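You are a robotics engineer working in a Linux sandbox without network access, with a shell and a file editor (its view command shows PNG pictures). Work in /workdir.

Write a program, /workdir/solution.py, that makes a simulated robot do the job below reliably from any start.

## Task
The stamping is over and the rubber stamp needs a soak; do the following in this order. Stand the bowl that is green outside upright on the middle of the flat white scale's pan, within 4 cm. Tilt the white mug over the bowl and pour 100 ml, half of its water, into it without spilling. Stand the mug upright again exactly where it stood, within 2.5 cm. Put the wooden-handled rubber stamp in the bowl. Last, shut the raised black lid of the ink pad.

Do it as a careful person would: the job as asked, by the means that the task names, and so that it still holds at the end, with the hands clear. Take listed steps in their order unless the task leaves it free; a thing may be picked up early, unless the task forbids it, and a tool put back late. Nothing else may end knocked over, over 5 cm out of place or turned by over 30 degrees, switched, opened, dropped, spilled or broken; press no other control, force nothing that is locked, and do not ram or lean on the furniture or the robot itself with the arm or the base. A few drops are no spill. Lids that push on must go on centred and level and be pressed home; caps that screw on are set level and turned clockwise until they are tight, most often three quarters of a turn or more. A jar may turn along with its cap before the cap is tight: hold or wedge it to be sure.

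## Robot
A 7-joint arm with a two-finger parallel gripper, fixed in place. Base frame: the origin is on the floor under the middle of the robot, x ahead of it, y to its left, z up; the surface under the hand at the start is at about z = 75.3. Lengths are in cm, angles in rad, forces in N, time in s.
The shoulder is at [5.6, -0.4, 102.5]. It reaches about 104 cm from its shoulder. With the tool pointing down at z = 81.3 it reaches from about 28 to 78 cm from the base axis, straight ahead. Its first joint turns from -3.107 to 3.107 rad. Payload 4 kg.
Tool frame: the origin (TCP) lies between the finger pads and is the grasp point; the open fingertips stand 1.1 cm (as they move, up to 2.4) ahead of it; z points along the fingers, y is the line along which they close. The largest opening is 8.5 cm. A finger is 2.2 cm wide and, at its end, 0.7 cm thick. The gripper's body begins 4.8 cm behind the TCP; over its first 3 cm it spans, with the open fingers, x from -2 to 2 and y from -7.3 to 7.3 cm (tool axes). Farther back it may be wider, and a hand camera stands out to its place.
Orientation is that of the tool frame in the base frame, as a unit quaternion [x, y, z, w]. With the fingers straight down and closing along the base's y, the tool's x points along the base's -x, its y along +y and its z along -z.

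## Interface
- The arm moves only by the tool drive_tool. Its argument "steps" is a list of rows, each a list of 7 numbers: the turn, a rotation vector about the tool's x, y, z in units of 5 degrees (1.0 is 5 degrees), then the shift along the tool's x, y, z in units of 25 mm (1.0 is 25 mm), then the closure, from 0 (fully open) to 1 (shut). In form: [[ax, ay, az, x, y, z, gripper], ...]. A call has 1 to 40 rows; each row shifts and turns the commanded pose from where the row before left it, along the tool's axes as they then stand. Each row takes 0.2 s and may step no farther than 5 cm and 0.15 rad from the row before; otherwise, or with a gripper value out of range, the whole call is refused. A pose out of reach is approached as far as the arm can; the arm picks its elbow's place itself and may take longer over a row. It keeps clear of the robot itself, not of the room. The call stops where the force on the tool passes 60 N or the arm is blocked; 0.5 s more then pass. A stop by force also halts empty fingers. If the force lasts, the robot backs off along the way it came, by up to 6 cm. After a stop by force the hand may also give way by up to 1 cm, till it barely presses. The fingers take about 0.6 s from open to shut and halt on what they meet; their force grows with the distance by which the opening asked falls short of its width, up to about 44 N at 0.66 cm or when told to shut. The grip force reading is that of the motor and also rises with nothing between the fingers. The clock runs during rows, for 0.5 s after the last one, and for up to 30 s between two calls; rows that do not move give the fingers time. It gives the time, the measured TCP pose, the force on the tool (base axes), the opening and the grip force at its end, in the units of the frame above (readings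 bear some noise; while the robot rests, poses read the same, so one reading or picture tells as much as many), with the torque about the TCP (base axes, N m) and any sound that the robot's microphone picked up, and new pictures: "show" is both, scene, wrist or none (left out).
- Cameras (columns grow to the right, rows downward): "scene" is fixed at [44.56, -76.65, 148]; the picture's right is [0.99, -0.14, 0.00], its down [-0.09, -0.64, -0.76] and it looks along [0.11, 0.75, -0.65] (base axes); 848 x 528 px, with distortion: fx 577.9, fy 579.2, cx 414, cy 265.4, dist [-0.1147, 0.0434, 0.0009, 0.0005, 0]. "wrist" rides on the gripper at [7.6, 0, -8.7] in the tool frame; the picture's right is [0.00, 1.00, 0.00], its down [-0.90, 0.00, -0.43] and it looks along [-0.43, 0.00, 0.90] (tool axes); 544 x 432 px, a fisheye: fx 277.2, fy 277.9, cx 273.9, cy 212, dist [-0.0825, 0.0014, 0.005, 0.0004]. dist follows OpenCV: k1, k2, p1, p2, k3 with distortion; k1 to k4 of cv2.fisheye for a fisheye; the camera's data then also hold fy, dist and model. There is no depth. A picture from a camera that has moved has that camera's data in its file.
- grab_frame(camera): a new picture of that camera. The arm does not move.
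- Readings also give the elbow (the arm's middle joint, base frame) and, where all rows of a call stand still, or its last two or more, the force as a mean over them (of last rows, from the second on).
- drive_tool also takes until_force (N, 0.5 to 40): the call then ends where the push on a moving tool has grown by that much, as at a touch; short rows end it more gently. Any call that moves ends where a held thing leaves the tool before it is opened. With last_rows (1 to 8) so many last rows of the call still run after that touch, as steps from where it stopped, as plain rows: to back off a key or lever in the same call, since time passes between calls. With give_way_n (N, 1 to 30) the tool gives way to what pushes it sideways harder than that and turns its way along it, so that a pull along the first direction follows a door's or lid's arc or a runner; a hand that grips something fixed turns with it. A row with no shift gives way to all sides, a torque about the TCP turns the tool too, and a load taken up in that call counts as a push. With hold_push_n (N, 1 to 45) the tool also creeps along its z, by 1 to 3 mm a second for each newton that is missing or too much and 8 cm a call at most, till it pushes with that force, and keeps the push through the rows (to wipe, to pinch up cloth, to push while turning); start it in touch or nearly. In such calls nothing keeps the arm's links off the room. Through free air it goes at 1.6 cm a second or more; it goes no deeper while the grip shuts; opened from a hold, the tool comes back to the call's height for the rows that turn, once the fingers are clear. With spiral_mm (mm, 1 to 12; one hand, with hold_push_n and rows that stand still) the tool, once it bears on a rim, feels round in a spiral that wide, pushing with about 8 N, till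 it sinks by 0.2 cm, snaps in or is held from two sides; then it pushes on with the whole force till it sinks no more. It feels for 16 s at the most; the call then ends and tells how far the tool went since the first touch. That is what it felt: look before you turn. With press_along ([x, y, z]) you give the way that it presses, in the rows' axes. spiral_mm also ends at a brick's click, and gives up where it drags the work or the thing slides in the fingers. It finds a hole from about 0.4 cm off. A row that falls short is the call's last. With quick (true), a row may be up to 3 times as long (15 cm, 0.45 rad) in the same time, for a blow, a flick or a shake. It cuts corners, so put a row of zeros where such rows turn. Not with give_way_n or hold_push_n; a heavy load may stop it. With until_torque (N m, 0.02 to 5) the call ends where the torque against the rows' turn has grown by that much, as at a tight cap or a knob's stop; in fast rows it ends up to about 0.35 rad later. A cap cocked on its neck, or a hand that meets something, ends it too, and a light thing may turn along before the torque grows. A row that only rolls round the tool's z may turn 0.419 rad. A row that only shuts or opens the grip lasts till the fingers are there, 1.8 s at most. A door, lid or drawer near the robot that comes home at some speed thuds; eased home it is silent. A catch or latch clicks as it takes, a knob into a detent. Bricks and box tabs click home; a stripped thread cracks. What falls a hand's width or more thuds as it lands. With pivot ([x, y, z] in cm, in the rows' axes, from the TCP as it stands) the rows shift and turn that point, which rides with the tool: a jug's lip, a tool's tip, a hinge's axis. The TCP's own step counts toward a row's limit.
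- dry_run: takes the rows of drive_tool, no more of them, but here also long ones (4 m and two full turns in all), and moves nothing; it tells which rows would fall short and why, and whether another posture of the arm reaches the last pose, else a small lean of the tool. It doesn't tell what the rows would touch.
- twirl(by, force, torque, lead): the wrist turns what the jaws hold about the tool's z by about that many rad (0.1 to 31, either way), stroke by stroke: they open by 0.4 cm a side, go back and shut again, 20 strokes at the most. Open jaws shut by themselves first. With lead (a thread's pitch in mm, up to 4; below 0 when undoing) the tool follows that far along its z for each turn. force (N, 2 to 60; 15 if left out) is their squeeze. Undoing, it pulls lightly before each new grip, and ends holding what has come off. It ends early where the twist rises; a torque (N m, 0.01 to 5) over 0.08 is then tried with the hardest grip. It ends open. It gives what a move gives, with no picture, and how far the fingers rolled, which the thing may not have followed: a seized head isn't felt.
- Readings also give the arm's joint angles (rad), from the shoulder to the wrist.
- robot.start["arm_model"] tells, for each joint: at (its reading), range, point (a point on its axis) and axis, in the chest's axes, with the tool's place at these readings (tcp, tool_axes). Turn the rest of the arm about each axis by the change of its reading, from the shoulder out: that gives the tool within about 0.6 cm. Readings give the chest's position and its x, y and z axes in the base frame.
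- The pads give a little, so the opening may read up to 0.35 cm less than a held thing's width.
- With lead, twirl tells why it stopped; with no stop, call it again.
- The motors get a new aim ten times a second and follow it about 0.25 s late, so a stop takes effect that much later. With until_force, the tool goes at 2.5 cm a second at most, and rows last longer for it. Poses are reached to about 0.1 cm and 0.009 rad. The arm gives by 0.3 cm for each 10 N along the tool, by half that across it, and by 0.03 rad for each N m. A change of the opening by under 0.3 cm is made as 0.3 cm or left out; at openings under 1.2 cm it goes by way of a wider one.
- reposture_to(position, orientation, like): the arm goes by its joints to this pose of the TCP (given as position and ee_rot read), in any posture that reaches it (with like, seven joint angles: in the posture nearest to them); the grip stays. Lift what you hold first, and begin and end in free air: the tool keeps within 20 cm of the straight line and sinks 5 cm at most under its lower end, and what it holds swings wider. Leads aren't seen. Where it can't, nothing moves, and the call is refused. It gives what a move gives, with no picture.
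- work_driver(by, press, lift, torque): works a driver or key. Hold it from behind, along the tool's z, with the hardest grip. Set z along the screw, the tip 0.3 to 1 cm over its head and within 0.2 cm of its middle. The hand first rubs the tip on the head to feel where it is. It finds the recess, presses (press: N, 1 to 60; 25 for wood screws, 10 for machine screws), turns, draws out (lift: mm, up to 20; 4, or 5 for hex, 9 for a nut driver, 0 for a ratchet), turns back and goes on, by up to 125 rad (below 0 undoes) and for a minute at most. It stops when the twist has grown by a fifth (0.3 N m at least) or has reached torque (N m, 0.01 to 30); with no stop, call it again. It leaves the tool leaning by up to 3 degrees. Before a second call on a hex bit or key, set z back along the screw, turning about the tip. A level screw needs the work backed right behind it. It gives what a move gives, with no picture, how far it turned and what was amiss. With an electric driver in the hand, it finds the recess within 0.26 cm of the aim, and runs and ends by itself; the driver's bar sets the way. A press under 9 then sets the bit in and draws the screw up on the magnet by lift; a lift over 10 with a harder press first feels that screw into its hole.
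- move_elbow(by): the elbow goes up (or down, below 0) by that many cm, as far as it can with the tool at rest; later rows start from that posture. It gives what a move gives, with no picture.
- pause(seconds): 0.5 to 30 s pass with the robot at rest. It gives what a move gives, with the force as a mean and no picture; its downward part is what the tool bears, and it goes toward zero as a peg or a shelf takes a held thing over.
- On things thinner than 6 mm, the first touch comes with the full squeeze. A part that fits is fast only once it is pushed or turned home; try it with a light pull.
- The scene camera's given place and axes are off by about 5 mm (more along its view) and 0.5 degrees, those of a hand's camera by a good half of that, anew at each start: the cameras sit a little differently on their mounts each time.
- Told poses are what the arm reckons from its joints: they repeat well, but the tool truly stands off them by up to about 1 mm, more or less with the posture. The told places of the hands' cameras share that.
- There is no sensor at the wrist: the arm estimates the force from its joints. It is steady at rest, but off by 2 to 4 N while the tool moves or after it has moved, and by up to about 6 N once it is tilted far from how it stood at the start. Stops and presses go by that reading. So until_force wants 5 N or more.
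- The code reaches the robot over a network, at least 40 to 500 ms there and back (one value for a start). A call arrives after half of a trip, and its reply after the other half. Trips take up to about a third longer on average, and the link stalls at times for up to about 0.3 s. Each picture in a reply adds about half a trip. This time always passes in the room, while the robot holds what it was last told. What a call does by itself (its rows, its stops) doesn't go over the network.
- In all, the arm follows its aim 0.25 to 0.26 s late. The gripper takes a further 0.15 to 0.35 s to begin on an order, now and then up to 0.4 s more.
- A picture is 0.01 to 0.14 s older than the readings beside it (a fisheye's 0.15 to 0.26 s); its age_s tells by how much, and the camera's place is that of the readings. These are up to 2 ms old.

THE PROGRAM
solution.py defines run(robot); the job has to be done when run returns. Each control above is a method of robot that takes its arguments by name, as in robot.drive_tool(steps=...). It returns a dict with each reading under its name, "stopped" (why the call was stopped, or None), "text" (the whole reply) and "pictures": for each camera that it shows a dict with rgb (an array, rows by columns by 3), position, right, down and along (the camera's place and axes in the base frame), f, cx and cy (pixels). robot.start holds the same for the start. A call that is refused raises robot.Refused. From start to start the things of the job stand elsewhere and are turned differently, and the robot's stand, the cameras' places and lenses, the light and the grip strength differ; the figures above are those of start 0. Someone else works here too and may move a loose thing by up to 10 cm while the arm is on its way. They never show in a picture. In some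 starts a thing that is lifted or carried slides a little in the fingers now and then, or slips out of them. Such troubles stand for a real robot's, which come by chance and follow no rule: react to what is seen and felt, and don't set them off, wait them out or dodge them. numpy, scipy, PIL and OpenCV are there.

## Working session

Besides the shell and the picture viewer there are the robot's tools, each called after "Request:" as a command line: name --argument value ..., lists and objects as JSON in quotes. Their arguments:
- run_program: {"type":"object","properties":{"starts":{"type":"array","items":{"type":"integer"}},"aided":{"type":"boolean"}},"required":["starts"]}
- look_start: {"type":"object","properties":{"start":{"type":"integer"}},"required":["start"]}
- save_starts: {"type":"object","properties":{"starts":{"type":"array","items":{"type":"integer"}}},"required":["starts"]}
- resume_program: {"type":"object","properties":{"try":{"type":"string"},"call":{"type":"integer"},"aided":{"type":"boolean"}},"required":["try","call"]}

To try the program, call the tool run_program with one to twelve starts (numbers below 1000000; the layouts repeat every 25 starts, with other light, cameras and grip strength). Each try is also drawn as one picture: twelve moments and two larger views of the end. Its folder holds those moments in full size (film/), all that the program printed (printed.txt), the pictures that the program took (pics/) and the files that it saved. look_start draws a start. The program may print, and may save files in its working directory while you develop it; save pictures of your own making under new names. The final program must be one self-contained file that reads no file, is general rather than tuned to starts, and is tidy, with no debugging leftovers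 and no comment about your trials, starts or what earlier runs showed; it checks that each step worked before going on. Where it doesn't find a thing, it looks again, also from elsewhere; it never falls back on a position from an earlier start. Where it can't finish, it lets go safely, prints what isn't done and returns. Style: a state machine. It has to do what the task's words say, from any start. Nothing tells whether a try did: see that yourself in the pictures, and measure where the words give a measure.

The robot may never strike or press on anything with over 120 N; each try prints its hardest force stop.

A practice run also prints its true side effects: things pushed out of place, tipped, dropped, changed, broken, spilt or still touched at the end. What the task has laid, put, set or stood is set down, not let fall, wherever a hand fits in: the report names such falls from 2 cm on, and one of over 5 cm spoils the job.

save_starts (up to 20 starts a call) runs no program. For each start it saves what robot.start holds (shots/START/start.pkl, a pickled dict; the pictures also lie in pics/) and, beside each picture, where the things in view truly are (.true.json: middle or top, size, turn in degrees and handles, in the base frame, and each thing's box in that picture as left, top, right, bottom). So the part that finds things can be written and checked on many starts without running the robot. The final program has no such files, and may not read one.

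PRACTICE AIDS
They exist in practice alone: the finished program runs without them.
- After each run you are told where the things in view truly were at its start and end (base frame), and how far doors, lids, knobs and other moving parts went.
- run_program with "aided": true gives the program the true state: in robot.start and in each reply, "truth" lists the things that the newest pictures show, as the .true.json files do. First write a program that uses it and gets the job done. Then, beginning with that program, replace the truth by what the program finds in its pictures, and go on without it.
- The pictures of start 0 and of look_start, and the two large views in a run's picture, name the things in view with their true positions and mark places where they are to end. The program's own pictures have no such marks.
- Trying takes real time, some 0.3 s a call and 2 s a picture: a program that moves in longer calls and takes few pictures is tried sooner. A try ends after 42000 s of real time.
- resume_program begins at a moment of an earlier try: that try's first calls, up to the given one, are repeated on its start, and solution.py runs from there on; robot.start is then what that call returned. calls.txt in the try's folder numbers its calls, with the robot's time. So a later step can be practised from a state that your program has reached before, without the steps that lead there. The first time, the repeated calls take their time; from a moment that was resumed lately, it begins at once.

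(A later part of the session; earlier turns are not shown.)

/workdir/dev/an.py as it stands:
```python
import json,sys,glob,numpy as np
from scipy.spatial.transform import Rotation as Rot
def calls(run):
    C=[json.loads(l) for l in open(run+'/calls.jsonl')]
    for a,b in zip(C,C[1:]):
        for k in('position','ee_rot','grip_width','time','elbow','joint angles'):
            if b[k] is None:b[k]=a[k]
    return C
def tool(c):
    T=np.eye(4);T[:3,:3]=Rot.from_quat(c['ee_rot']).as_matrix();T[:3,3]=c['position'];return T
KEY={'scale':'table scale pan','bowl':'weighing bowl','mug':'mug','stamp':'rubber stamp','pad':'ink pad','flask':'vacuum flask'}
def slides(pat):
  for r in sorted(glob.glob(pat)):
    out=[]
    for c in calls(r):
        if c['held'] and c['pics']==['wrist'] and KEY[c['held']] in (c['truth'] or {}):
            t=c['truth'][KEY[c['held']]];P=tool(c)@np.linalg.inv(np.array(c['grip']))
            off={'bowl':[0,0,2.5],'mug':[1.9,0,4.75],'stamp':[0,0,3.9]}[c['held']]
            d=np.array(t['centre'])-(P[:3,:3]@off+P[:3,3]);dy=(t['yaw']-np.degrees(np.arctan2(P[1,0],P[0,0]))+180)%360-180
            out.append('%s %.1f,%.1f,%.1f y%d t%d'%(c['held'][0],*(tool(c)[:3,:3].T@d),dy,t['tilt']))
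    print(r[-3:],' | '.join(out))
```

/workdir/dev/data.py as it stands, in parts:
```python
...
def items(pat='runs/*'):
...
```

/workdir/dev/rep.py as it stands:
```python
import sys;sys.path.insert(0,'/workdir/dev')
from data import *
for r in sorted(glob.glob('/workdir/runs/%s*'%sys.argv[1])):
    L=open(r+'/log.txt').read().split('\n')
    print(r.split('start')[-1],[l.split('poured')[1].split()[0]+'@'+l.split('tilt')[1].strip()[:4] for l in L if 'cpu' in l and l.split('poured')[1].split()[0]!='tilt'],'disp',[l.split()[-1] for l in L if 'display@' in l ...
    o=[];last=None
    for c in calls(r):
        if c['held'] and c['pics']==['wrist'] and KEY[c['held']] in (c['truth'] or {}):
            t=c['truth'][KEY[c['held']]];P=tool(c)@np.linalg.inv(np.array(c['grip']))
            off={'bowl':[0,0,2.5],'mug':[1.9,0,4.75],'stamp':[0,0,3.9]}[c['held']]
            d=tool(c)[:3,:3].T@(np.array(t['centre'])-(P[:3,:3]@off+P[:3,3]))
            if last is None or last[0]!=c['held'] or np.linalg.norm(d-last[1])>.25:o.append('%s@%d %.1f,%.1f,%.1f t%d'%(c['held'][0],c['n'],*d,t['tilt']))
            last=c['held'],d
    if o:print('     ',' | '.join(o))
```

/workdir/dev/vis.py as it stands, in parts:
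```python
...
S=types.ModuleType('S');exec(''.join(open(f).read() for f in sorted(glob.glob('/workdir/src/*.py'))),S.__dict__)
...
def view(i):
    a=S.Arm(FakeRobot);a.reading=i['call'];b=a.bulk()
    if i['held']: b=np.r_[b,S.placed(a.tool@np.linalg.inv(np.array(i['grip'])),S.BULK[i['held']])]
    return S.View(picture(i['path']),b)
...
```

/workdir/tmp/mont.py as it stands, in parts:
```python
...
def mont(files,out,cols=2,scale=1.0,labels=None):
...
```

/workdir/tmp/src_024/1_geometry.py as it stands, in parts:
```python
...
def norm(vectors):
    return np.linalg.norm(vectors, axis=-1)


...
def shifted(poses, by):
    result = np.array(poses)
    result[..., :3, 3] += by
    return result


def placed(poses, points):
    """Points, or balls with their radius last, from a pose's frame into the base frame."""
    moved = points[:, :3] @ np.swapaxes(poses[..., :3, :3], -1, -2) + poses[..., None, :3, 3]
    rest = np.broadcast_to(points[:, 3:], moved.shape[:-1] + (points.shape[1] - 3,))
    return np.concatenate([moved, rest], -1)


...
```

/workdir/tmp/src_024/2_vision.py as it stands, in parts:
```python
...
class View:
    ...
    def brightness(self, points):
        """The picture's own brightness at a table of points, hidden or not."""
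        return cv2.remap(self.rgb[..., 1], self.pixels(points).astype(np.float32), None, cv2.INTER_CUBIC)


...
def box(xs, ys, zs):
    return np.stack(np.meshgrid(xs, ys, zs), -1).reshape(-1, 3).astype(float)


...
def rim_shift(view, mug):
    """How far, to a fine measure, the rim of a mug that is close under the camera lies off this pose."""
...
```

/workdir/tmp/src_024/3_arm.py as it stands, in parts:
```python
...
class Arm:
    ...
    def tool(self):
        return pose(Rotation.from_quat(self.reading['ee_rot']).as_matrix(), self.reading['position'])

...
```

```bash
cd /workdir && python3 dev/rep.py 025 | cut -c1-420; ls runs/025_start364 runs/025_start364/film; cat runs/025_start364/printed.txt; grep -v find@ runs/025_start364/log.txt | cut -c1-170 | sed -n 1,120p
```

```text
337 ['0@0.0', '57@58.0', '98@65.1'] disp ['223', 'None', '223', '223', '280', '280', 'None', '321', '321', '321', '398'] [] [' [ 0.05 -0.09] mount [-0.42  0.07]', ' [0.12 0.2 ] mount [-0.42  0.07]', ' [0.14 0.09] mount [-0.42  0.07]', ' [-0.02  0.19] mount [-0.42  0.07]']
      b@37 0.6,0.3,0.7 t3 | m@63 0.2,0.2,0.1 t0
350 ['0@0.0', '57@58.0', '97@65.1'] disp ['223', '223', '280', '280', '320', '320', '320', '399'] [] [' [ 0.09 -0.07] mount [0.14 0.16]', ' [ 0.07 -0.04] mount [0.14 0.16]', ' [ 0.23 -0.14] mount [0.14 0.16]', ' [ 0.13 -0.05] mount [0.14 0.16]']
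      b@37 0.7,0.4,-0.0 t6 | m@63 0.1,-0.1,-0.1 t0
351 ['0@0.0', '39@58.0', '92@67.0', '93@68.3', '94@69.5'] disp ['223', '223', '262', '262', '315', '315', '316', '316', '317', '317', '317', '402'] [] [' [ 0.01 -0.05] mount [0.12 0.2 ]', ' [ 0.01 -0.02] mount [0.12 0.2 ]', ' [0. 0.] mount [0.12 0.2 ]', ' [-0.1  -0.03] mount [0.12 0.2 ]']
      b@37 0.6,-0.3,-0.1 t5 | m@63 0.0,0.0,-0.0 t0 | m@83 0.2,0.0,0.5 t5
353 ['0@0.0', '40@58.0', '88@67.0', '103@69.0'] disp ['223', '223', '263', '263', '311', '311', '326', '326', '326', '392'] [] [' [ 0.09 -0.07] mount [-0.06 -0.04]', ' [ 0.2  -0.12] mount [-0.06 -0.04]', ' [-0.04  0.1 ] mount [-0.06 -0.04]', ' [ 0.2  -0.01] mount [-0.06 -0.04]']
      b@37 0.7,0.3,-0.1 t4 | m@63 0.2,-0.1,0.0 t0 | m@83 0.4,-0.3,0.5 t7 | m@111 0.2,-0.2,0.7 t7
358 ['0@0.0', '57@58.0', '98@65.1'] disp ['223', '223', '280', '280', '321', '321', '321', '399'] [] [' [-0.08  0.13] mount [-0.05 -0.08]', ' [0.11 0.05] mount [-0.05 -0.08]', ' [-0.04 -0.01] mount [-0.05 -0.08]', ' [ 0.02 -0.01] mount [-0.05 -0.08]']
      b@37 0.6,-0.2,0.1 t4 | m@63 0.1,0.2,0.1 t0
359 ['0@0.0', '55@58.0', '100@65.5'] disp ['223', '223', '278', '278', '323', '323', '323', '396'] [] [' [ 0.03 -0.15] mount [-0.03  0.22]', ' [ 0.21 -0.28] mount [-0.03  0.22]', ' [ 0.05 -0.19] mount [-0.03  0.22]', ' [ 0.25 -0.19] mount [-0.03  0.22]']
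      b@37 0.8,0.3,-0.1 t5 | m@63 0.1,-0.2,0.1 t0
364 ['0.0@0.0', '0@0.0', '55@58.0', '85@65.5', '106@68.0'] disp ['223', '223', '278', '278', '308', '308', '329', '329', '329', '389'] ["Trouble('the arm was stopped on its way')", "Trouble('the mug has slipped out of the fingers')"] [' [-0.  0.] mount [-0.53  0.42]', ' [-0.06  0.08] mount [-0.53  0.42]', ' [-0.04  0.1 ] mount [-0.53  0.42]', ' [ 0.03 -0.05] mount [-0.53  0.42]', ' [0.01 0.11] mount [-0.53  0.42]']
      b@37 0.5,-0.4,0.5 t6 | m@64 -0.0,0.1,-0.0 t0 | m@132 -0.2,0.3,0.5 t1
369 ['0@0.0', '56@58.0', '97@65.3'] disp ['223', '223', '279', '279', '320', '320', '320', '399'] [] [' [ 0.06 -0.04] mount [0.03 0.18]', ' [-0.04 -0.02] mount [0.03 0.18]', ' [-0.05 -0.02] mount [0.03 0.18]', ' [ 0.01 -0.08] mount [0.03 0.18]']
      b@37 0.6,0.3,-0.1 t4 | m@63 0.1,0.1,-0.0 t0
402 ['0@0.0', '55@58.0', '97@65.5'] disp ['223', '223', '278', '278', '320', '320', '320', '398'] ["Trouble('the bowl has been moved')"] [' [ 0.1  -0.05] mount [-0.09 -0.35]', ' [ 0.15 -0.3 ] mount [-0.09 -0.35]', ' [-0.  0.] mount [-0.09 -0.35]', ' [ 0.19 -0.08] mount [-0.09 -0.35]']
      b@51 0.2,0.1,1.4 t2 | m@78 0.2,-0.1,0.1 t0
405 ['0@0.0', '64@58.0', '99@64.0'] disp ['223', '223', '287', '287', '322', '322', '322', '397'] [] [' [-0.08 -0.08] mount [ 0.03 -0.2 ]', ' [-0.07 -0.01] mount [ 0.03 -0.2 ]', ' [-0.02 -0.16] mount [ 0.03 -0.2 ]', ' [-0.13 -0.07] mount [ 0.03 -0.2 ]']
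      b@37 0.3,-0.3,0.5 t6 | m@64 -0.1,0.1,-0.1 t0 | m@84 -0.4,-0.1,0.2 t2 | m@100 -0.2,-0.1,-0.1 t2
407 ['0@0.0', '59@58.0', '101@64.8'] disp ['223', '223', '282', '282', '324', '324', '324', '396'] [] [' [-0.25 -0.25] mount [-0.13  0.19]', ' [-0.07 -0.13] mount [-0.13  0.19]', ' [-0.11 -0.18] mount [-0.13  0.19]', ' [-0.1  -0.18] mount [-0.13  0.19]']
      b@37 0.5,0.1,-0.1 t3 | m@63 0.0,-0.1,0.0 t0
411 ['0@0.0', '44@58.0', '46@67.0', '113@76.0'] disp ['223', '223', '267', '267', '269', '269', '336', '336', '336', '384'] [] [' [-0.06  0.04] mount [-0.43 -0.13]', ' [-0.01 -0.06] mount [-0.43 -0.13]', ' [-0.12 -0.22] mount [-0.43 -0.13]', ' [-0.02 -0.03] mount [-0.43 -0.13]']
      b@37 0.6,-0.4,-0.0 t5 | m@63 0.0,-0.0,0.0 t0 | m@83 0.2,-0.1,0.4 t3 | m@97 1.1,-0.1,1.3 t18 | m@111 0.2,-0.2,0.9 t11
runs/025_start364:
calls.jsonl
calls.txt
film
film.png
log.txt
pics
printed.txt
solution.py

runs/025_start364/film:
00_0s.png
01_35s.png
02_62s.png
03_75s.png
04_92s.png
05_114s.png
06_151s.png
07_191s.png
08_245s.png
09_306s.png
10_384s.png
11_429s.png
weigh: the arm was stopped on its way
recover: the mug has slipped out of the fingers
variant 2 bowl 329 mug 389 loss 5
Not done: put the stamp in the bowl; shut the ink pad
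STATE survey call 0 t 0.0 q [0.29, 0.36, 0.72, 1.51, -0.24, 1.36, -2.7]
  cpu 22.9 {} poured  tilt 
STATE check_camera call 4 t 22.3 q [0.19, 0.08, 0.08, 1.67, -0.01, 0.81, 0.01]
  cpu 2.3 {} poured  tilt 
STATE check_bowl call 16 t 53.0 q [-0.17, 1.02, -1.16, 1.31, 0.52, 1.14, 1.11]
  cpu 1.6 {'bowl': [90.0, 8.05, 75.0, 0.0, 0.0]} poured  tilt 
STATE pick_bowl call 24 t 68.5 q [-0.09, 0.84, -0.34, 1.27, 0.62, 0.4, -0.46]
    vision err bowl in tool axes [-0.  0.] mount [-0.53  0.42]
  cpu 0.7 {'bowl': [90.0, 8.0, 75.0, 0.0, 0.0]} poured  tilt 
STATE place_bowl call 33 t 84.4 q [-0.13, 1.12, -0.32, 1.0, 0.4, 0.45, -0.67]
  cpu 0.5 {'bowl': [60.3, 2.17, 76.8, 15.0, 0.0]} poured  tilt 
STATE check_bowl call 42 t 106.3 q [-0.86, 0.67, -0.78, 1.97, 0.42, 0.18, -0.26]
  cpu 1.4 {'bowl': [60.9, 2.42, 76.8, 0.0, 0.0]} poured  tilt 
STATE check_mug call 50 t 113.2 q [-0.42, 0.32, -0.58, 2.03, 0.6, 0.35, -0.55]
  cpu 0.7 {'mug': [87.1, 22.15, 75.0, 91.2, 0.0]} poured  tilt 
STATE pick_mug call 54 t 118.8 q [0.02, 0.85, -0.48, 1.28, 0.82, 0.45, -0.59]
    rim@58 [ 0.08 -0.1   0.24] grip 
    vision err mug in tool axes [-0.06  0.08] mount [-0.53  0.42]
    rim@64 [0.08 0.03 0.06] grip [-0.23  0.19  7.2 ]
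  cpu 2.9 {'mug': [86.98, 22.0, 75.0, 91.2, 0.0]} poured  tilt 
STATE weigh call 64 t 136.4 q [-0.3, 1.49, -1.3, 0.89, 0.88, 0.62, 0.6]
  EXC Trouble('the arm was stopped on its way')
  cpu 0.5 {} poured 0.0 tilt 0.0
STATE recover call 67 t 141.0 q [-0.3, 1.38, -1.31, 0.87, 0.83, 0.7, 0.58]
  EXC Trouble('the mug has slipped out of the fingers')
  cpu 0.0 {} poured  tilt 
STATE recover call 68 t 142.9 q [-0.3, 1.38, -1.31, 0.87, 0.83, 0.7, 0.58]
  cpu 0.0 {} poured  tilt 
STATE check_mug call 70 t 146.2 q [-0.29, 1.33, -1.32, 0.84, 0.8, 0.76, 0.57]
  cpu 1.1 {'mug': [87.06, 21.37, 75.0, 94.0, 0.0]} poured  tilt 
STATE pick_mug call 74 t 149.5 q [-0.01, 1.04, -0.82, 0.88, 0.88, 0.93, -0.4]
    rim@78 [-0.12 -0.07  0.3 ] grip 
    vision err mug in tool axes [-0.04  0.1 ] mount [-0.53  0.42]
    rim@84 [0.08 0.08 0.09] grip [-0.23  0.19  7.2 ]
  cpu 3.0 {'mug': [86.84, 21.29, 75.0, 94.0, 0.0]} poured  tilt 
STATE weigh call 84 t 167.6 q [-0.31, 1.51, -1.32, 0.84, 0.82, 0.68, 0.72]
    display@90 223
    display@92 223
    rim@92 [0.08 0.15 0.09] grip [-0.23  0.19  7.2 ]
  cpu 1.3 {} poured 0 tilt 0.0
STATE pour call 92 t 185.8 q [-1.24, 1.43, -1.59, 1.37, 0.66, 1.18, 1.15]
  cpu 1.0 {} poured  tilt 
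STATE weigh call 97 t 209.1 q [-1.05, 0.92, -1.09, 2.06, 0.87, 0.04, 0.23]
    display@104 278
    display@106 278
    rim@106 [0.08 0.03 0.06] grip [-0.3   0.21  7.2 ]
  cpu 1.4 {} poured 55 tilt 58.00000000000001
STATE pour call 106 t 222.4 q [-1.23, 1.44, -1.62, 1.36, 0.69, 1.2, 1.13]
  cpu 0.9 {} poured  tilt 
STATE weigh call 111 t 245.4 q [-1.06, 0.93, -1.11, 2.05, 0.92, 0.08, 0.19]
    display@118 308
    display@120 308
    rim@120 [0.05 0.1  0.12] grip [-0.25  0.2   7.23]
  cpu 1.3 {} poured 85 tilt 65.50000000000001
STATE pour call 120 t 258.8 q [-1.24, 1.46, -1.65, 1.37, 0.73, 1.2, 1.1]
  cpu 0.7 {} poured  tilt 
STATE weigh call 125 t 280.4 q [-1.05, 0.93, -1.1, 2.06, 1.0, 0.05, 0.11]
    display@132 329
    display@134 329
    rim@134 [ 0.13  0.03 -0.45] grip [-0.28  0.18  7.2 ]
  cpu 1.3 {} poured 106 tilt 68.0
STATE return_mug call 134 t 293.5 q [-1.23, 1.48, -1.67, 1.37, 0.75, 1.22, 1.08]
  cpu 0.1 {'mug': [86.98, 22.0, 75.0, 91.2, 0.0]} poured  tilt 
STATE check_mug call 141 t 316.3 q [-0.3, 1.41, -1.36, 0.87, 0.9, 0.72, 0.55]
  cpu 0.9 {'mug': [86.73, 22.05, 75.0, 80.0, 0.0]} poured  tilt 
STATE check_stamp call 145 t 319.5 q [-0.02, 1.06, -0.88, 0.88, 0.96, 0.96, -0.44]
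    display@149 329
    vision err bowl in tool axes [ 0.03 -0.05] mount [-0.53  0.42]
    rim@183 [0.1  0.08 0.27] grip 
    vision err mug in tool axes [0.01 0.11] mount [-0.53  0.42]
    display@199 389
  cpu 5.3 {'stamp': [40.22, 2.65, 76.6, 20.0, 90.0]} poured  tilt 
```

```bash
cd /workdir && python3 - <<'E'
import json
for l in open('runs/025_start364/calls.jsonl'):
    c=json.loads(l)
    if 58<=c['n']<=76: print(c['n'],c['call'],c['state'],c['time'],c['position'],c['grip_width'],c['ft_force'],c['stopped'],c['rows'],(c['text'] or '')[:300].replace('\n',' | ') if c['call']!='dry_run' else '')
E
ls runs/025_start364/pics | grep png | tr '\n' ' '
```

```text
58 grab_frame pick_mug None None None None None 0 
59 drive_tool pick_mug 128.5 [86.81, 21.82, 87.25] 8.51 [-1.1, -0.4, 0.1] None 2 
60 drive_tool pick_mug 131.6 [86.77, 21.81, 82.17] 8.51 [-1.9, -1.0, -0.8] None 11 
61 grab_frame pick_mug None None None None None 0 
62 grab_frame pick_mug None None None None None 0 
63 drive_tool pick_mug 136.4 [86.78, 21.76, 82.25] 7.92 [-2.0, -0.3, 0.0] None 6 
64 grab_frame pick_mug None None None None None 0 
65 dry_run weigh None None None None None 7 
66 dry_run weigh None None None None None 4 
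67 drive_tool weigh 141.0 [86.75, 21.84, 89.29] 6.83 [-0.4, -0.4, -0.9] stopped in row 6: the held thing left the tool; the commanded pose is now the measured one 6 time: 141.0 | position: [86.75, 21.84, 89.29] | ee_rot: [0.816, 0.394, 0.381, -0.183] | ft_force: [-0.4, -0.4, -0.9] | torque: [0.12, -0.13, -0.12] | grip_width: 6.83 | gripper_force: 1.4 | joint angles: [-0.297, 1.384, -1.309, 0.871, 0.829, 0.702, 0.576] | elbow: [45.09, -12.99, 110.89] | joints allow a turn about t
68 pause recover 142.9 [86.76, 21.85, 89.29] 0.0 [-0.2, 0.0, -1.0] None 0 
69 pause recover 144.8 [86.77, 21.85, 89.29] 0.0 [-0.2, 0.1, -0.8] None 0 
70 drive_tool recover 146.2 [86.72, 21.87, 93.0] 0.0 [-0.9, 0.8, -0.7] None 2 
71 dry_run check_mug None None None None None 2 
72 drive_tool check_mug 149.5 [82.89, 20.87, 93.59] 8.51 [-0.2, -0.1, 0.2] None 9 
73 grab_frame check_mug None None None None None 0 
74 grab_frame check_mug None None None None None 0 
75 dry_run pick_mug None None None None None 11 
76 drive_tool pick_mug 155.5 [86.88, 21.16, 89.16] 8.51 [-1.3, 0.3, -0.9] None 10 
000_scene.png 000_wrist.png 005_wrist.png 006_scene.png 010_wrist.png 011_scene.png 015_wrist.png 016_scene.png 020_wrist.png 021_scene.png 025_wrist.png 026_scene.png 030_wrist.png 031_scene.png 036_wrist.png 040_wrist.png 041_scene.png 048_wrist.png 058_wrist.png 059_scene.png 062_wrist.png 063_scene.png 066_wrist.png 067_scene.png 071_wrist.png 075_wrist.png 076_scene.png 078_wrist.png 089_wrist.png 090_scene.png 094_wrist.png 098_wrist.png 099_scene.png 101_wrist.png 108_wrist.png 110_wrist.png 125_wrist.png 127_wrist.png 141_wrist.png 144_wrist.png 158_wrist.png 160_wrist.png 171_wrist.png 172_scene.png 176_wrist.png 179_wrist.png 180_scene.png 184_wrist.png 187_wrist.png 188_scene.png 203_wrist.png 207_wrist.png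 208_scene.png 212_wrist.png 215_wrist.png 216_scene.png 229_wrist.png 
```

View /workdir/runs/025_start364/film.png

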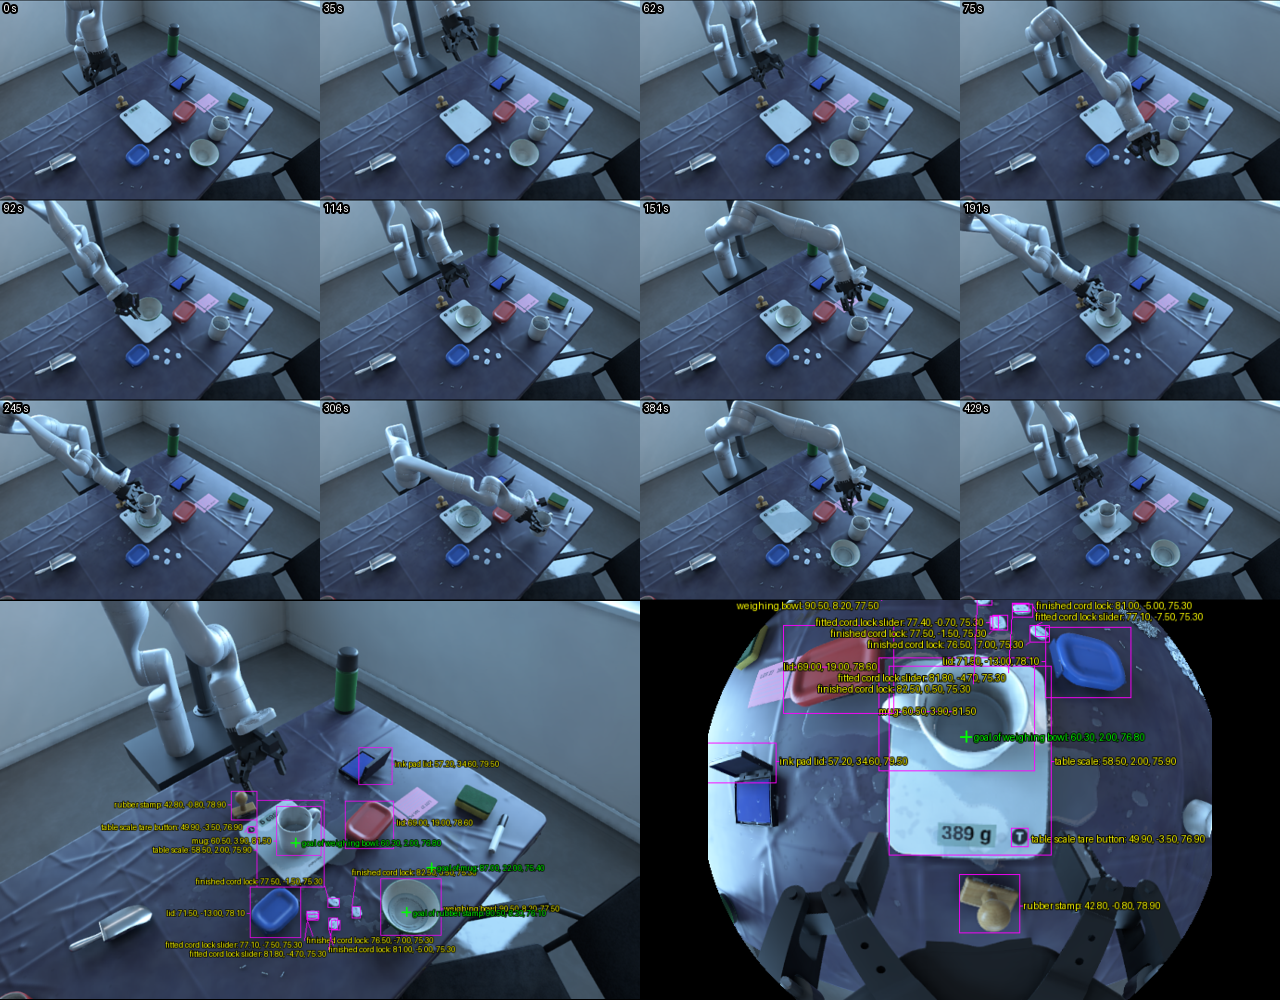

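```bash
cd /workdir; cat dev/vis.py dev/data.py; python3 - <<'E'
import json,glob
r='runs/025_start411'
for l in open(r+'/calls.jsonl'):
    c=json.loads(l)
    if c['truth'] and 'mug' in c['truth'] and c['held']=='mug': print(c['n'],c['state'],c['truth']['mug'])
E
```

```text
import sys;sys.path[:0]=['/workdir/dev','/workdir/tmp']
from data import *;from mont import mont
import types,time,warnings
S=types.ModuleType('S');exec(''.join(open(f).read() for f in sorted(glob.glob('/workdir/src/*.py'))),S.__dict__)
class FakeRobot:
    start=pickle.load(open('/workdir/shots/0/start.pkl','rb'))
def view(i):
    a=S.Arm(FakeRobot);a.reading=i['call'];b=a.bulk()
    if i['held']: b=np.r_[b,S.placed(a.tool@np.linalg.inv(np.array(i['grip'])),S.BULK[i['held']])]
    return S.View(picture(i['path']),b)
def draw(v,poses,gain=1.3):
    im=np.clip(v.rgb[...,::-1]*gain,0,255);im[np.isnan(v.layers[...,0])]+=[0,0,50];im=np.clip(im,0,255).astype(np.uint8).copy()
    for n,P in poses:
        if P is None:continue
        for u in v.pixels(S.MODELS[n].outline(P,v.eye)[0]):
            if abs(u).max()<3000:cv2.circle(im,tuple(np.round(u*8).astype(int).tolist()),8,(0,255,255),-1,cv2.LINE_AA,3)
    return im
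def err(n,P,T):
    if P is None:return None
    dy=np.degrees(S.wrap(S.azimuth_of(P[:3,0])-S.azimuth_of(T[:3,0])))
    if n=='stamp':dy=(dy+90)%180-90
    if n in('bowl','flask'):dy=0
    return float(np.linalg.norm(P[:2,3]-T[:2,3])),float(dy)
"""All saved pictures with the true poses, as a list of dicts."""
import sys,glob,json,pickle,numpy as np,cv2,os
sys.path.insert(0,'/workdir/dev')
from an import *
def yawR(a): c,s=np.cos(a),np.sin(a);return np.array([[c,-s,0],[s,c,0],[0,0,1]])
def true_pose(name,T):
    t=T.get(KEY[name])
    if name=='scale' and t is None and 'table scale' in T:
        t=T['table scale'];R=yawR(np.radians(t['yaw']));P=np.eye(4);P[:3,:3]=R;P[:3,3]=np.array(t['centre'])+R@[0,1.8,0.9];return P
    if name=='pad' and t is None and 'ink pad lid' in T:
        t=T['ink pad lid'];R=yawR(np.arctan2(-t['axis'][1],-t['axis'][0]));P=np.eye(4);P[:3,:3]=R;P[:3,3]=np.array(t['pivot'])-R@[0,3.7,1.2];return P
    if t is None:return None
    P=np.eye(4);P[:3,:3]=yawR(np.radians(t.get('yaw',0)))
    P[:3,3]=t['top'] if name=='scale' else np.r_[t['centre'][:2],t['foot_top_z'][0]]
    if name=='mug':P[:3,3]-=1.9*P[:3,0]
    return P
def picture(path):
    d=json.load(open(path+'.json'));d={k:(np.array(v) if isinstance(v,list) else v) for k,v in d.items()}
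    d['rgb']=cv2.imread(path+'.png')[...,::-1].copy();return d
def items(pat='runs/*'):
    out=[]
    for r in sorted(glob.glob('/workdir/'+pat)):
        if not os.path.exists(r+'/calls.jsonl'):continue
        C=calls(r);fs=[f[:-4] for f in sorted(glob.glob(r+'/pics/*.png'))];T={};k=0
        for c in C:
            if not c['pics']:continue
            T.update(c['truth'] or {})
            for cam in sorted(c['pics']):
                assert fs[k].endswith(cam),(fs[k],cam)
                out.append(dict(path=fs[k],cam=cam,run=r.split('/')[-1],n=c['n'],state=c['state'],held=c['held'],grip=c['grip'],call=c,seen=set(c['truth'] or {}),T=dict(T),
                                poses={n:true_pose(n,T) for n in KEY}));k+=1
    return out
def shots():
    out=[]
    for d in sorted(glob.glob('/workdir/shots/*')):
        s=pickle.load(open(d+'/start.pkl','rb'));T={}
        for cam in('scene','wrist'): T.update({t['name']:t for t in json.load(open(f'{d}/pics/000_{cam}.true.json'))['things']})
        out.append(dict(path=d+'/pics/000_scene',cam='scene',run='shot'+d.split('/')[-1],n=0,state=None,held=None,grip=None,call=s,seen=set(T),T=T,poses={n:true_pose(n,T) for n in KEY}))
    return out
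63 pick_mug {'name': 'mug', 'centre': [56.2, 1.9, 79.8], 'size': [11.6, 7.8, 9.5], 'yaw': 179.0, 'tilt': 0, 'foot_top_z': [75.0, 84.5], 'handles': [[50.9, 2.0, 80.5]]}
69 weigh {'name': 'mug', 'centre': [66.5, -20.9, 88.9], 'size': [11.6, 7.8, 9.5], 'yaw': 155.0, 'tilt': 0, 'foot_top_z': [84.1, 93.6], 'handles': [[61.6, -18.6, 89.7]]}
71 weigh {'name': 'mug', 'centre': [66.5, -20.9, 88.9], 'size': [11.6, 7.8, 9.5], 'yaw': 155.0, 'tilt': 0, 'foot_top_z': [84.1, 93.6], 'handles': [[61.6, -18.6, 89.7]]}
83 weigh {'name': 'mug', 'centre': [66.8, -20.9, 88.8], 'size': [11.6, 7.8, 9.5], 'yaw': 153.0, 'tilt': 3, 'foot_top_z': [83.8, 93.9], 'handles': [[62.0, -18.5, 89.3]]}
85 weigh {'name': 'mug', 'centre': [66.8, -20.9, 88.8], 'size': [11.6, 7.8, 9.5], 'yaw': 153.0, 'tilt': 3, 'foot_top_z': [83.8, 93.9], 'handles': [[62.0, -18.5, 89.4]]}
97 weigh {'name': 'mug', 'centre': [68.2, -21.1, 88.7], 'size': [11.6, 7.8, 9.5], 'yaw': 149.0, 'tilt': 18, 'foot_top_z': [82.0, 95.3], 'handles': [[63.6, -18.4, 88.0]]}
99 weigh {'name': 'mug', 'centre': [68.2, -21.1, 88.7], 'size': [11.6, 7.8, 9.5], 'yaw': 149.0, 'tilt': 18, 'foot_top_z': [82.0, 95.3], 'handles': [[63.6, -18.4, 88.0]]}
111 weigh {'name': 'mug', 'centre': [65.2, -21.1, 88.4], 'size': [11.6, 7.8, 9.5], 'yaw': 149.0, 'tilt': 11, 'foot_top_z': [82.4, 94.4], 'handles': [[60.5, -18.3, 88.3]]}
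113 weigh {'name': 'mug', 'centre': [65.2, -21.1, 88.4], 'size': [11.6, 7.8, 9.5], 'yaw': 149.0, 'tilt': 11, 'foot_top_z': [82.4, 94.4], 'handles': [[60.5, -18.3, 88.3]]}
```

```bash
cd /workdir && cat > tmp/inhand0.py <<'E'
import sys;sys.path.insert(0,'dev')
from vis import *
I=[i for i in items('runs/025*') if i['held']=='mug' and i['cam']=='wrist' and i['run'].endswith(('411','353'))]
ims=[];L=[]
for i in I:
    if (i['run'][-3:],i['n']) in [('411',63),('411',71),('411',85),('411',99),('411',113),('353',85)]:
        ims.append(cv2.imread(i['path']+'.png')[100:400,110:440]);L.append(i['run'][-3:]+' %d'%i['n'])
mont(ims,'tmp/a.png',3,1.4,L)
E
python3 tmp/inhand0.py
```

```text
(no output)
```

View /workdir/tmp/a.png

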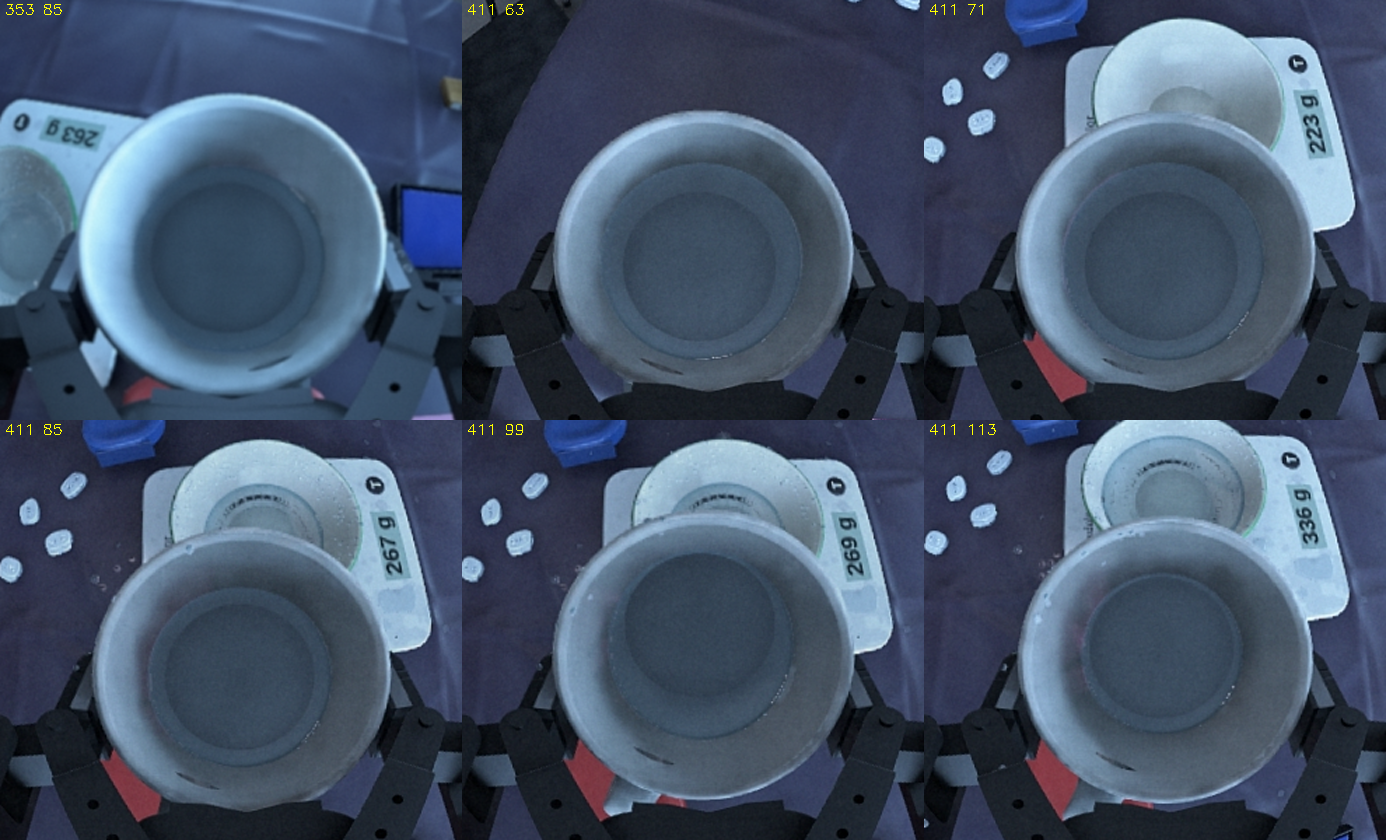

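```bash
cd /workdir && cat > tmp/inhand1.py <<'E'
import sys;sys.path.insert(0,'dev')
from vis import *
for pat in ('runs/021*','runs/025*'):
  I=[i for i in items(pat) if i['held']=='mug' and i['cam']=='wrist' and i['state'] in('pick_mug','weigh')]
  last=None;o=''
  for i in I:
    v=view(i);T=tool(i['call'])
    if i['state']=='pick_mug':
        G=np.array(i['grip']);P=T@np.linalg.inv(G);bias=S.rim_shift(v,P);print(o);o=i['run'][-3:]+' ';k=0;continue
    if last==i['n']-2:continue
    last=i['n']
    P=T@np.linalg.inv(G);d=S.rim_shift(v,P)-bias
    t=i['T']['mug'];e=T[:3,:3].T@(np.array(t['centre'])-(P[:3,:3]@[1.9,0,4.75]+P[:3,3]))
    o+=' | xy%.2f z%+.2f (t%d %.1f)'%(np.linalg.norm(d[:2]),d[2],t['tilt'],np.linalg.norm(e))
  print(o)
E
python3 tmp/inhand1.py | grep '|'; python3 dev/rep.py 021 | cut -c1-100 | grep -v '^  '
```

```text
350  | xy0.05 z+0.03 (t1 0.2) | xy0.07 z+0.00 (t0 0.1) | xy0.03 z+0.00 (t1 0.1)
351  | xy0.06 z-0.03 (t1 0.0) | xy0.15 z-0.09 (t4 0.3) | xy0.07 z-0.06 (t4 0.2)
353  | xy0.08 z-0.09 (t0 0.2) | xy0.06 z-0.18 (t1 0.3) | xy0.09 z-0.18 (t1 0.4)
355  | xy0.04 z+0.00 (t1 0.1) | xy0.05 z+0.00 (t4 0.3) | xy0.05 z+0.00 (t4 0.4) | xy0.08 z+0.00 (t4 0.3)
357  | xy0.55 z-0.30 (t1 0.7) | xy0.53 z-0.30 (t1 0.7) | xy0.53 z-0.24 (t1 0.7)
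358  | xy0.07 z-0.06 (t0 0.3) | xy0.11 z-0.03 (t1 0.2) | xy0.04 z-0.03 (t0 0.3)
359  | xy0.09 z-0.09 (t0 0.2) | xy0.13 z-0.06 (t1 0.2) | xy0.15 z-0.06 (t0 0.3)
362  | xy0.22 z+0.00 (t0 0.3) | xy0.22 z+0.00 (t0 0.4) | xy0.22 z-0.06 (t0 0.3) | xy0.22 z+0.00 (t1 0.4)
366  | xy0.09 z-0.09 (t0 0.1) | xy0.11 z-0.12 (t0 0.1) | xy0.10 z-0.06 (t0 0.2)
368  | xy0.33 z+0.09 (t1 0.2) | xy0.34 z+0.06 (t0 0.2) | xy0.34 z+0.00 (t1 0.2)
371  | xy0.05 z-0.24 (t1 0.4) | xy0.15 z-0.36 (t3 0.6) | xy0.21 z-0.48 (t3 0.6)
374  | xy0.15 z-0.09 (t1 0.3) | xy0.08 z-0.03 (t0 0.2) | xy0.10 z-0.12 (t0 0.2)
337  | xy0.03 z-0.09 (t1 0.4) | xy0.03 z-0.09 (t0 0.3) | xy0.03 z-0.09 (t0 0.4) | xy0.03 z-0.09 (t1 0.4) | xy0.06 z-0.15 (t0 0.3)
350  | xy0.03 z+0.00 (t0 0.1) | xy0.05 z+0.00 (t0 0.1) | xy0.06 z+0.00 (t0 0.1)
351  | xy0.07 z+0.03 (t0 0.1) | xy0.05 z+0.03 (t5 0.4) | xy0.05 z+0.03 (t5 0.5) | xy0.13 z-0.03 (t11 0.7) | xy0.08 z+0.00 (t11 0.8)
353  | xy0.20 z-0.09 (t0 0.2) | xy0.19 z-0.09 (t7 0.6) | xy0.16 z-0.03 (t7 0.6) | xy0.22 z-0.12 (t7 0.7)
358  | xy0.15 z-0.12 (t1 0.3) | xy0.14 z-0.12 (t0 0.2) | xy0.13 z-0.09 (t0 0.2)
359  | xy0.13 z-0.03 (t1 0.3) | xy0.15 z+0.06 (t0 0.3) | xy0.14 z+0.00 (t0 0.3)
364  | xy0.18 z-0.03 (t1 0.2) | xy0.18 z-0.06 (t0 0.1) | xy0.15 z-0.03 (t4 0.3) | xy0.13 z-0.60 (t1 0.6)
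369  | xy0.27 z-0.06 (t1 0.1) | xy0.28 z-0.03 (t0 0.1) | xy0.28 z-0.03 (t0 0.1)
402  | xy0.20 z-0.06 (t1 0.2) | xy0.18 z-0.12 (t0 0.2) | xy0.13 z-0.09 (t0 0.4)
405  | xy0.06 z+0.00 (t0 0.1) | xy0.13 z-0.39 (t2 0.4) | xy0.22 z-0.45 (t2 0.5)
407  | xy0.15 z+0.09 (t0 0.2) | xy0.13 z+0.06 (t0 0.2) | xy0.18 z+0.00 (t0 0.2)
411  | xy0.21 z-0.06 (t0 0.1) | xy0.09 z-0.12 (t3 0.4) | xy0.40 z+0.03 (t18 1.8) | xy0.25 z-0.18 (t11 1.4)
350 ['0@0.0', '60@58.0', '100@64.6'] disp ['223', '223', '283', '283', '323', '323'] ["Trouble('the 
351 ['0@0.0', '45@58.0', '96@67.0'] disp ['223', '223', '268', '268', '319', '319'] [] [' [0. 0.] mo
353 ['0@0.0', '55@58.0', '102@65.5'] disp ['223', '223', '278', '278', '325', '325'] [] [' [-0.01 -0
355 ['0@0.0', '39@58.0', '92@67.0', '101@68.3'] disp ['223', '223', '262', '262', '315', '315', '324
357 ['0@0.0', '58@58.0', '101@65.0'] disp ['223', '223', '281', '281', '324', '324'] [] [' [ 0.02 -0
358 ['0@0.0', '56@58.0', '98@65.3'] disp ['223', '223', '279', '279', '321', '321'] [] [' [-0.12  0.
359 ['0@0.0', '58@58.0', '99@65.0'] disp ['223', '223', '281', '281', '322', '322'] [] [' [-0.04 -0.
362 ['0@0.0', '57@58.0', '96@65.1'] disp ['223', '223', 'None', '280', '280', '319', '319'] ["Troubl
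366 ['0@0.0', '55@58.0', '101@65.5'] disp ['223', '223', '278', '278', '324', '324'] [] [' [-0.1   0
368 ['0@0.0', '58@58.0', '97@65.0'] disp ['223', '223', '281', '281', '320', '320'] ["Trouble('the s
371 ['0.0@0.0', '0@0.0', '71@58.0', '101@62.8'] disp ['223', '223', '294', '294', '324', '324'] ["Tr
374 ['0@0.0', '57@58.0', '99@65.1'] disp ['223', '223', '280', '280', '322', '322'] [] [' [ 0.05 -0.
```

```bash
cd /workdir && cat > tmp/inhand2.py <<'E'
import sys;sys.path.insert(0,'dev')
from vis import *
D=[]
for pat in ('runs/021*','runs/025*'):
  for i in items(pat):
    if i['held']=='mug' and i['cam']=='wrist' and i['state'] in('pick_mug','weigh'): D.append(i)
pickle.dump(D,open('tmp/inhand.pkl','wb'))
ims=[];L=[]
for i in D:
    if i['state']=='pick_mug':
        v=view(i);P=tool(i['call'])@np.linalg.inv(np.array(i['grip']));P=S.shifted(P,S.rim_shift(v,P))
        # unwrap around the floor plane
        a=np.linspace(-5,5,200);pts=S.placed(P,S.box(a,a,[0.6])).reshape(200,200,3)
        b=v.brightness(pts);m=np.median(b[80:120,80:120]);im=np.clip(128+(np.log(b+1)-np.log(m+1))*300,0,255).astype(np.uint8)
        ims.append(cv2.cvtColor(im,cv2.COLOR_GRAY2BGR));L.append(i['run'][-3:]+' %d'%m)
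mont(ims,'tmp/a.png',7,1.0,L)
E
python3 tmp/inhand2.py
```

```text
(no output)
```

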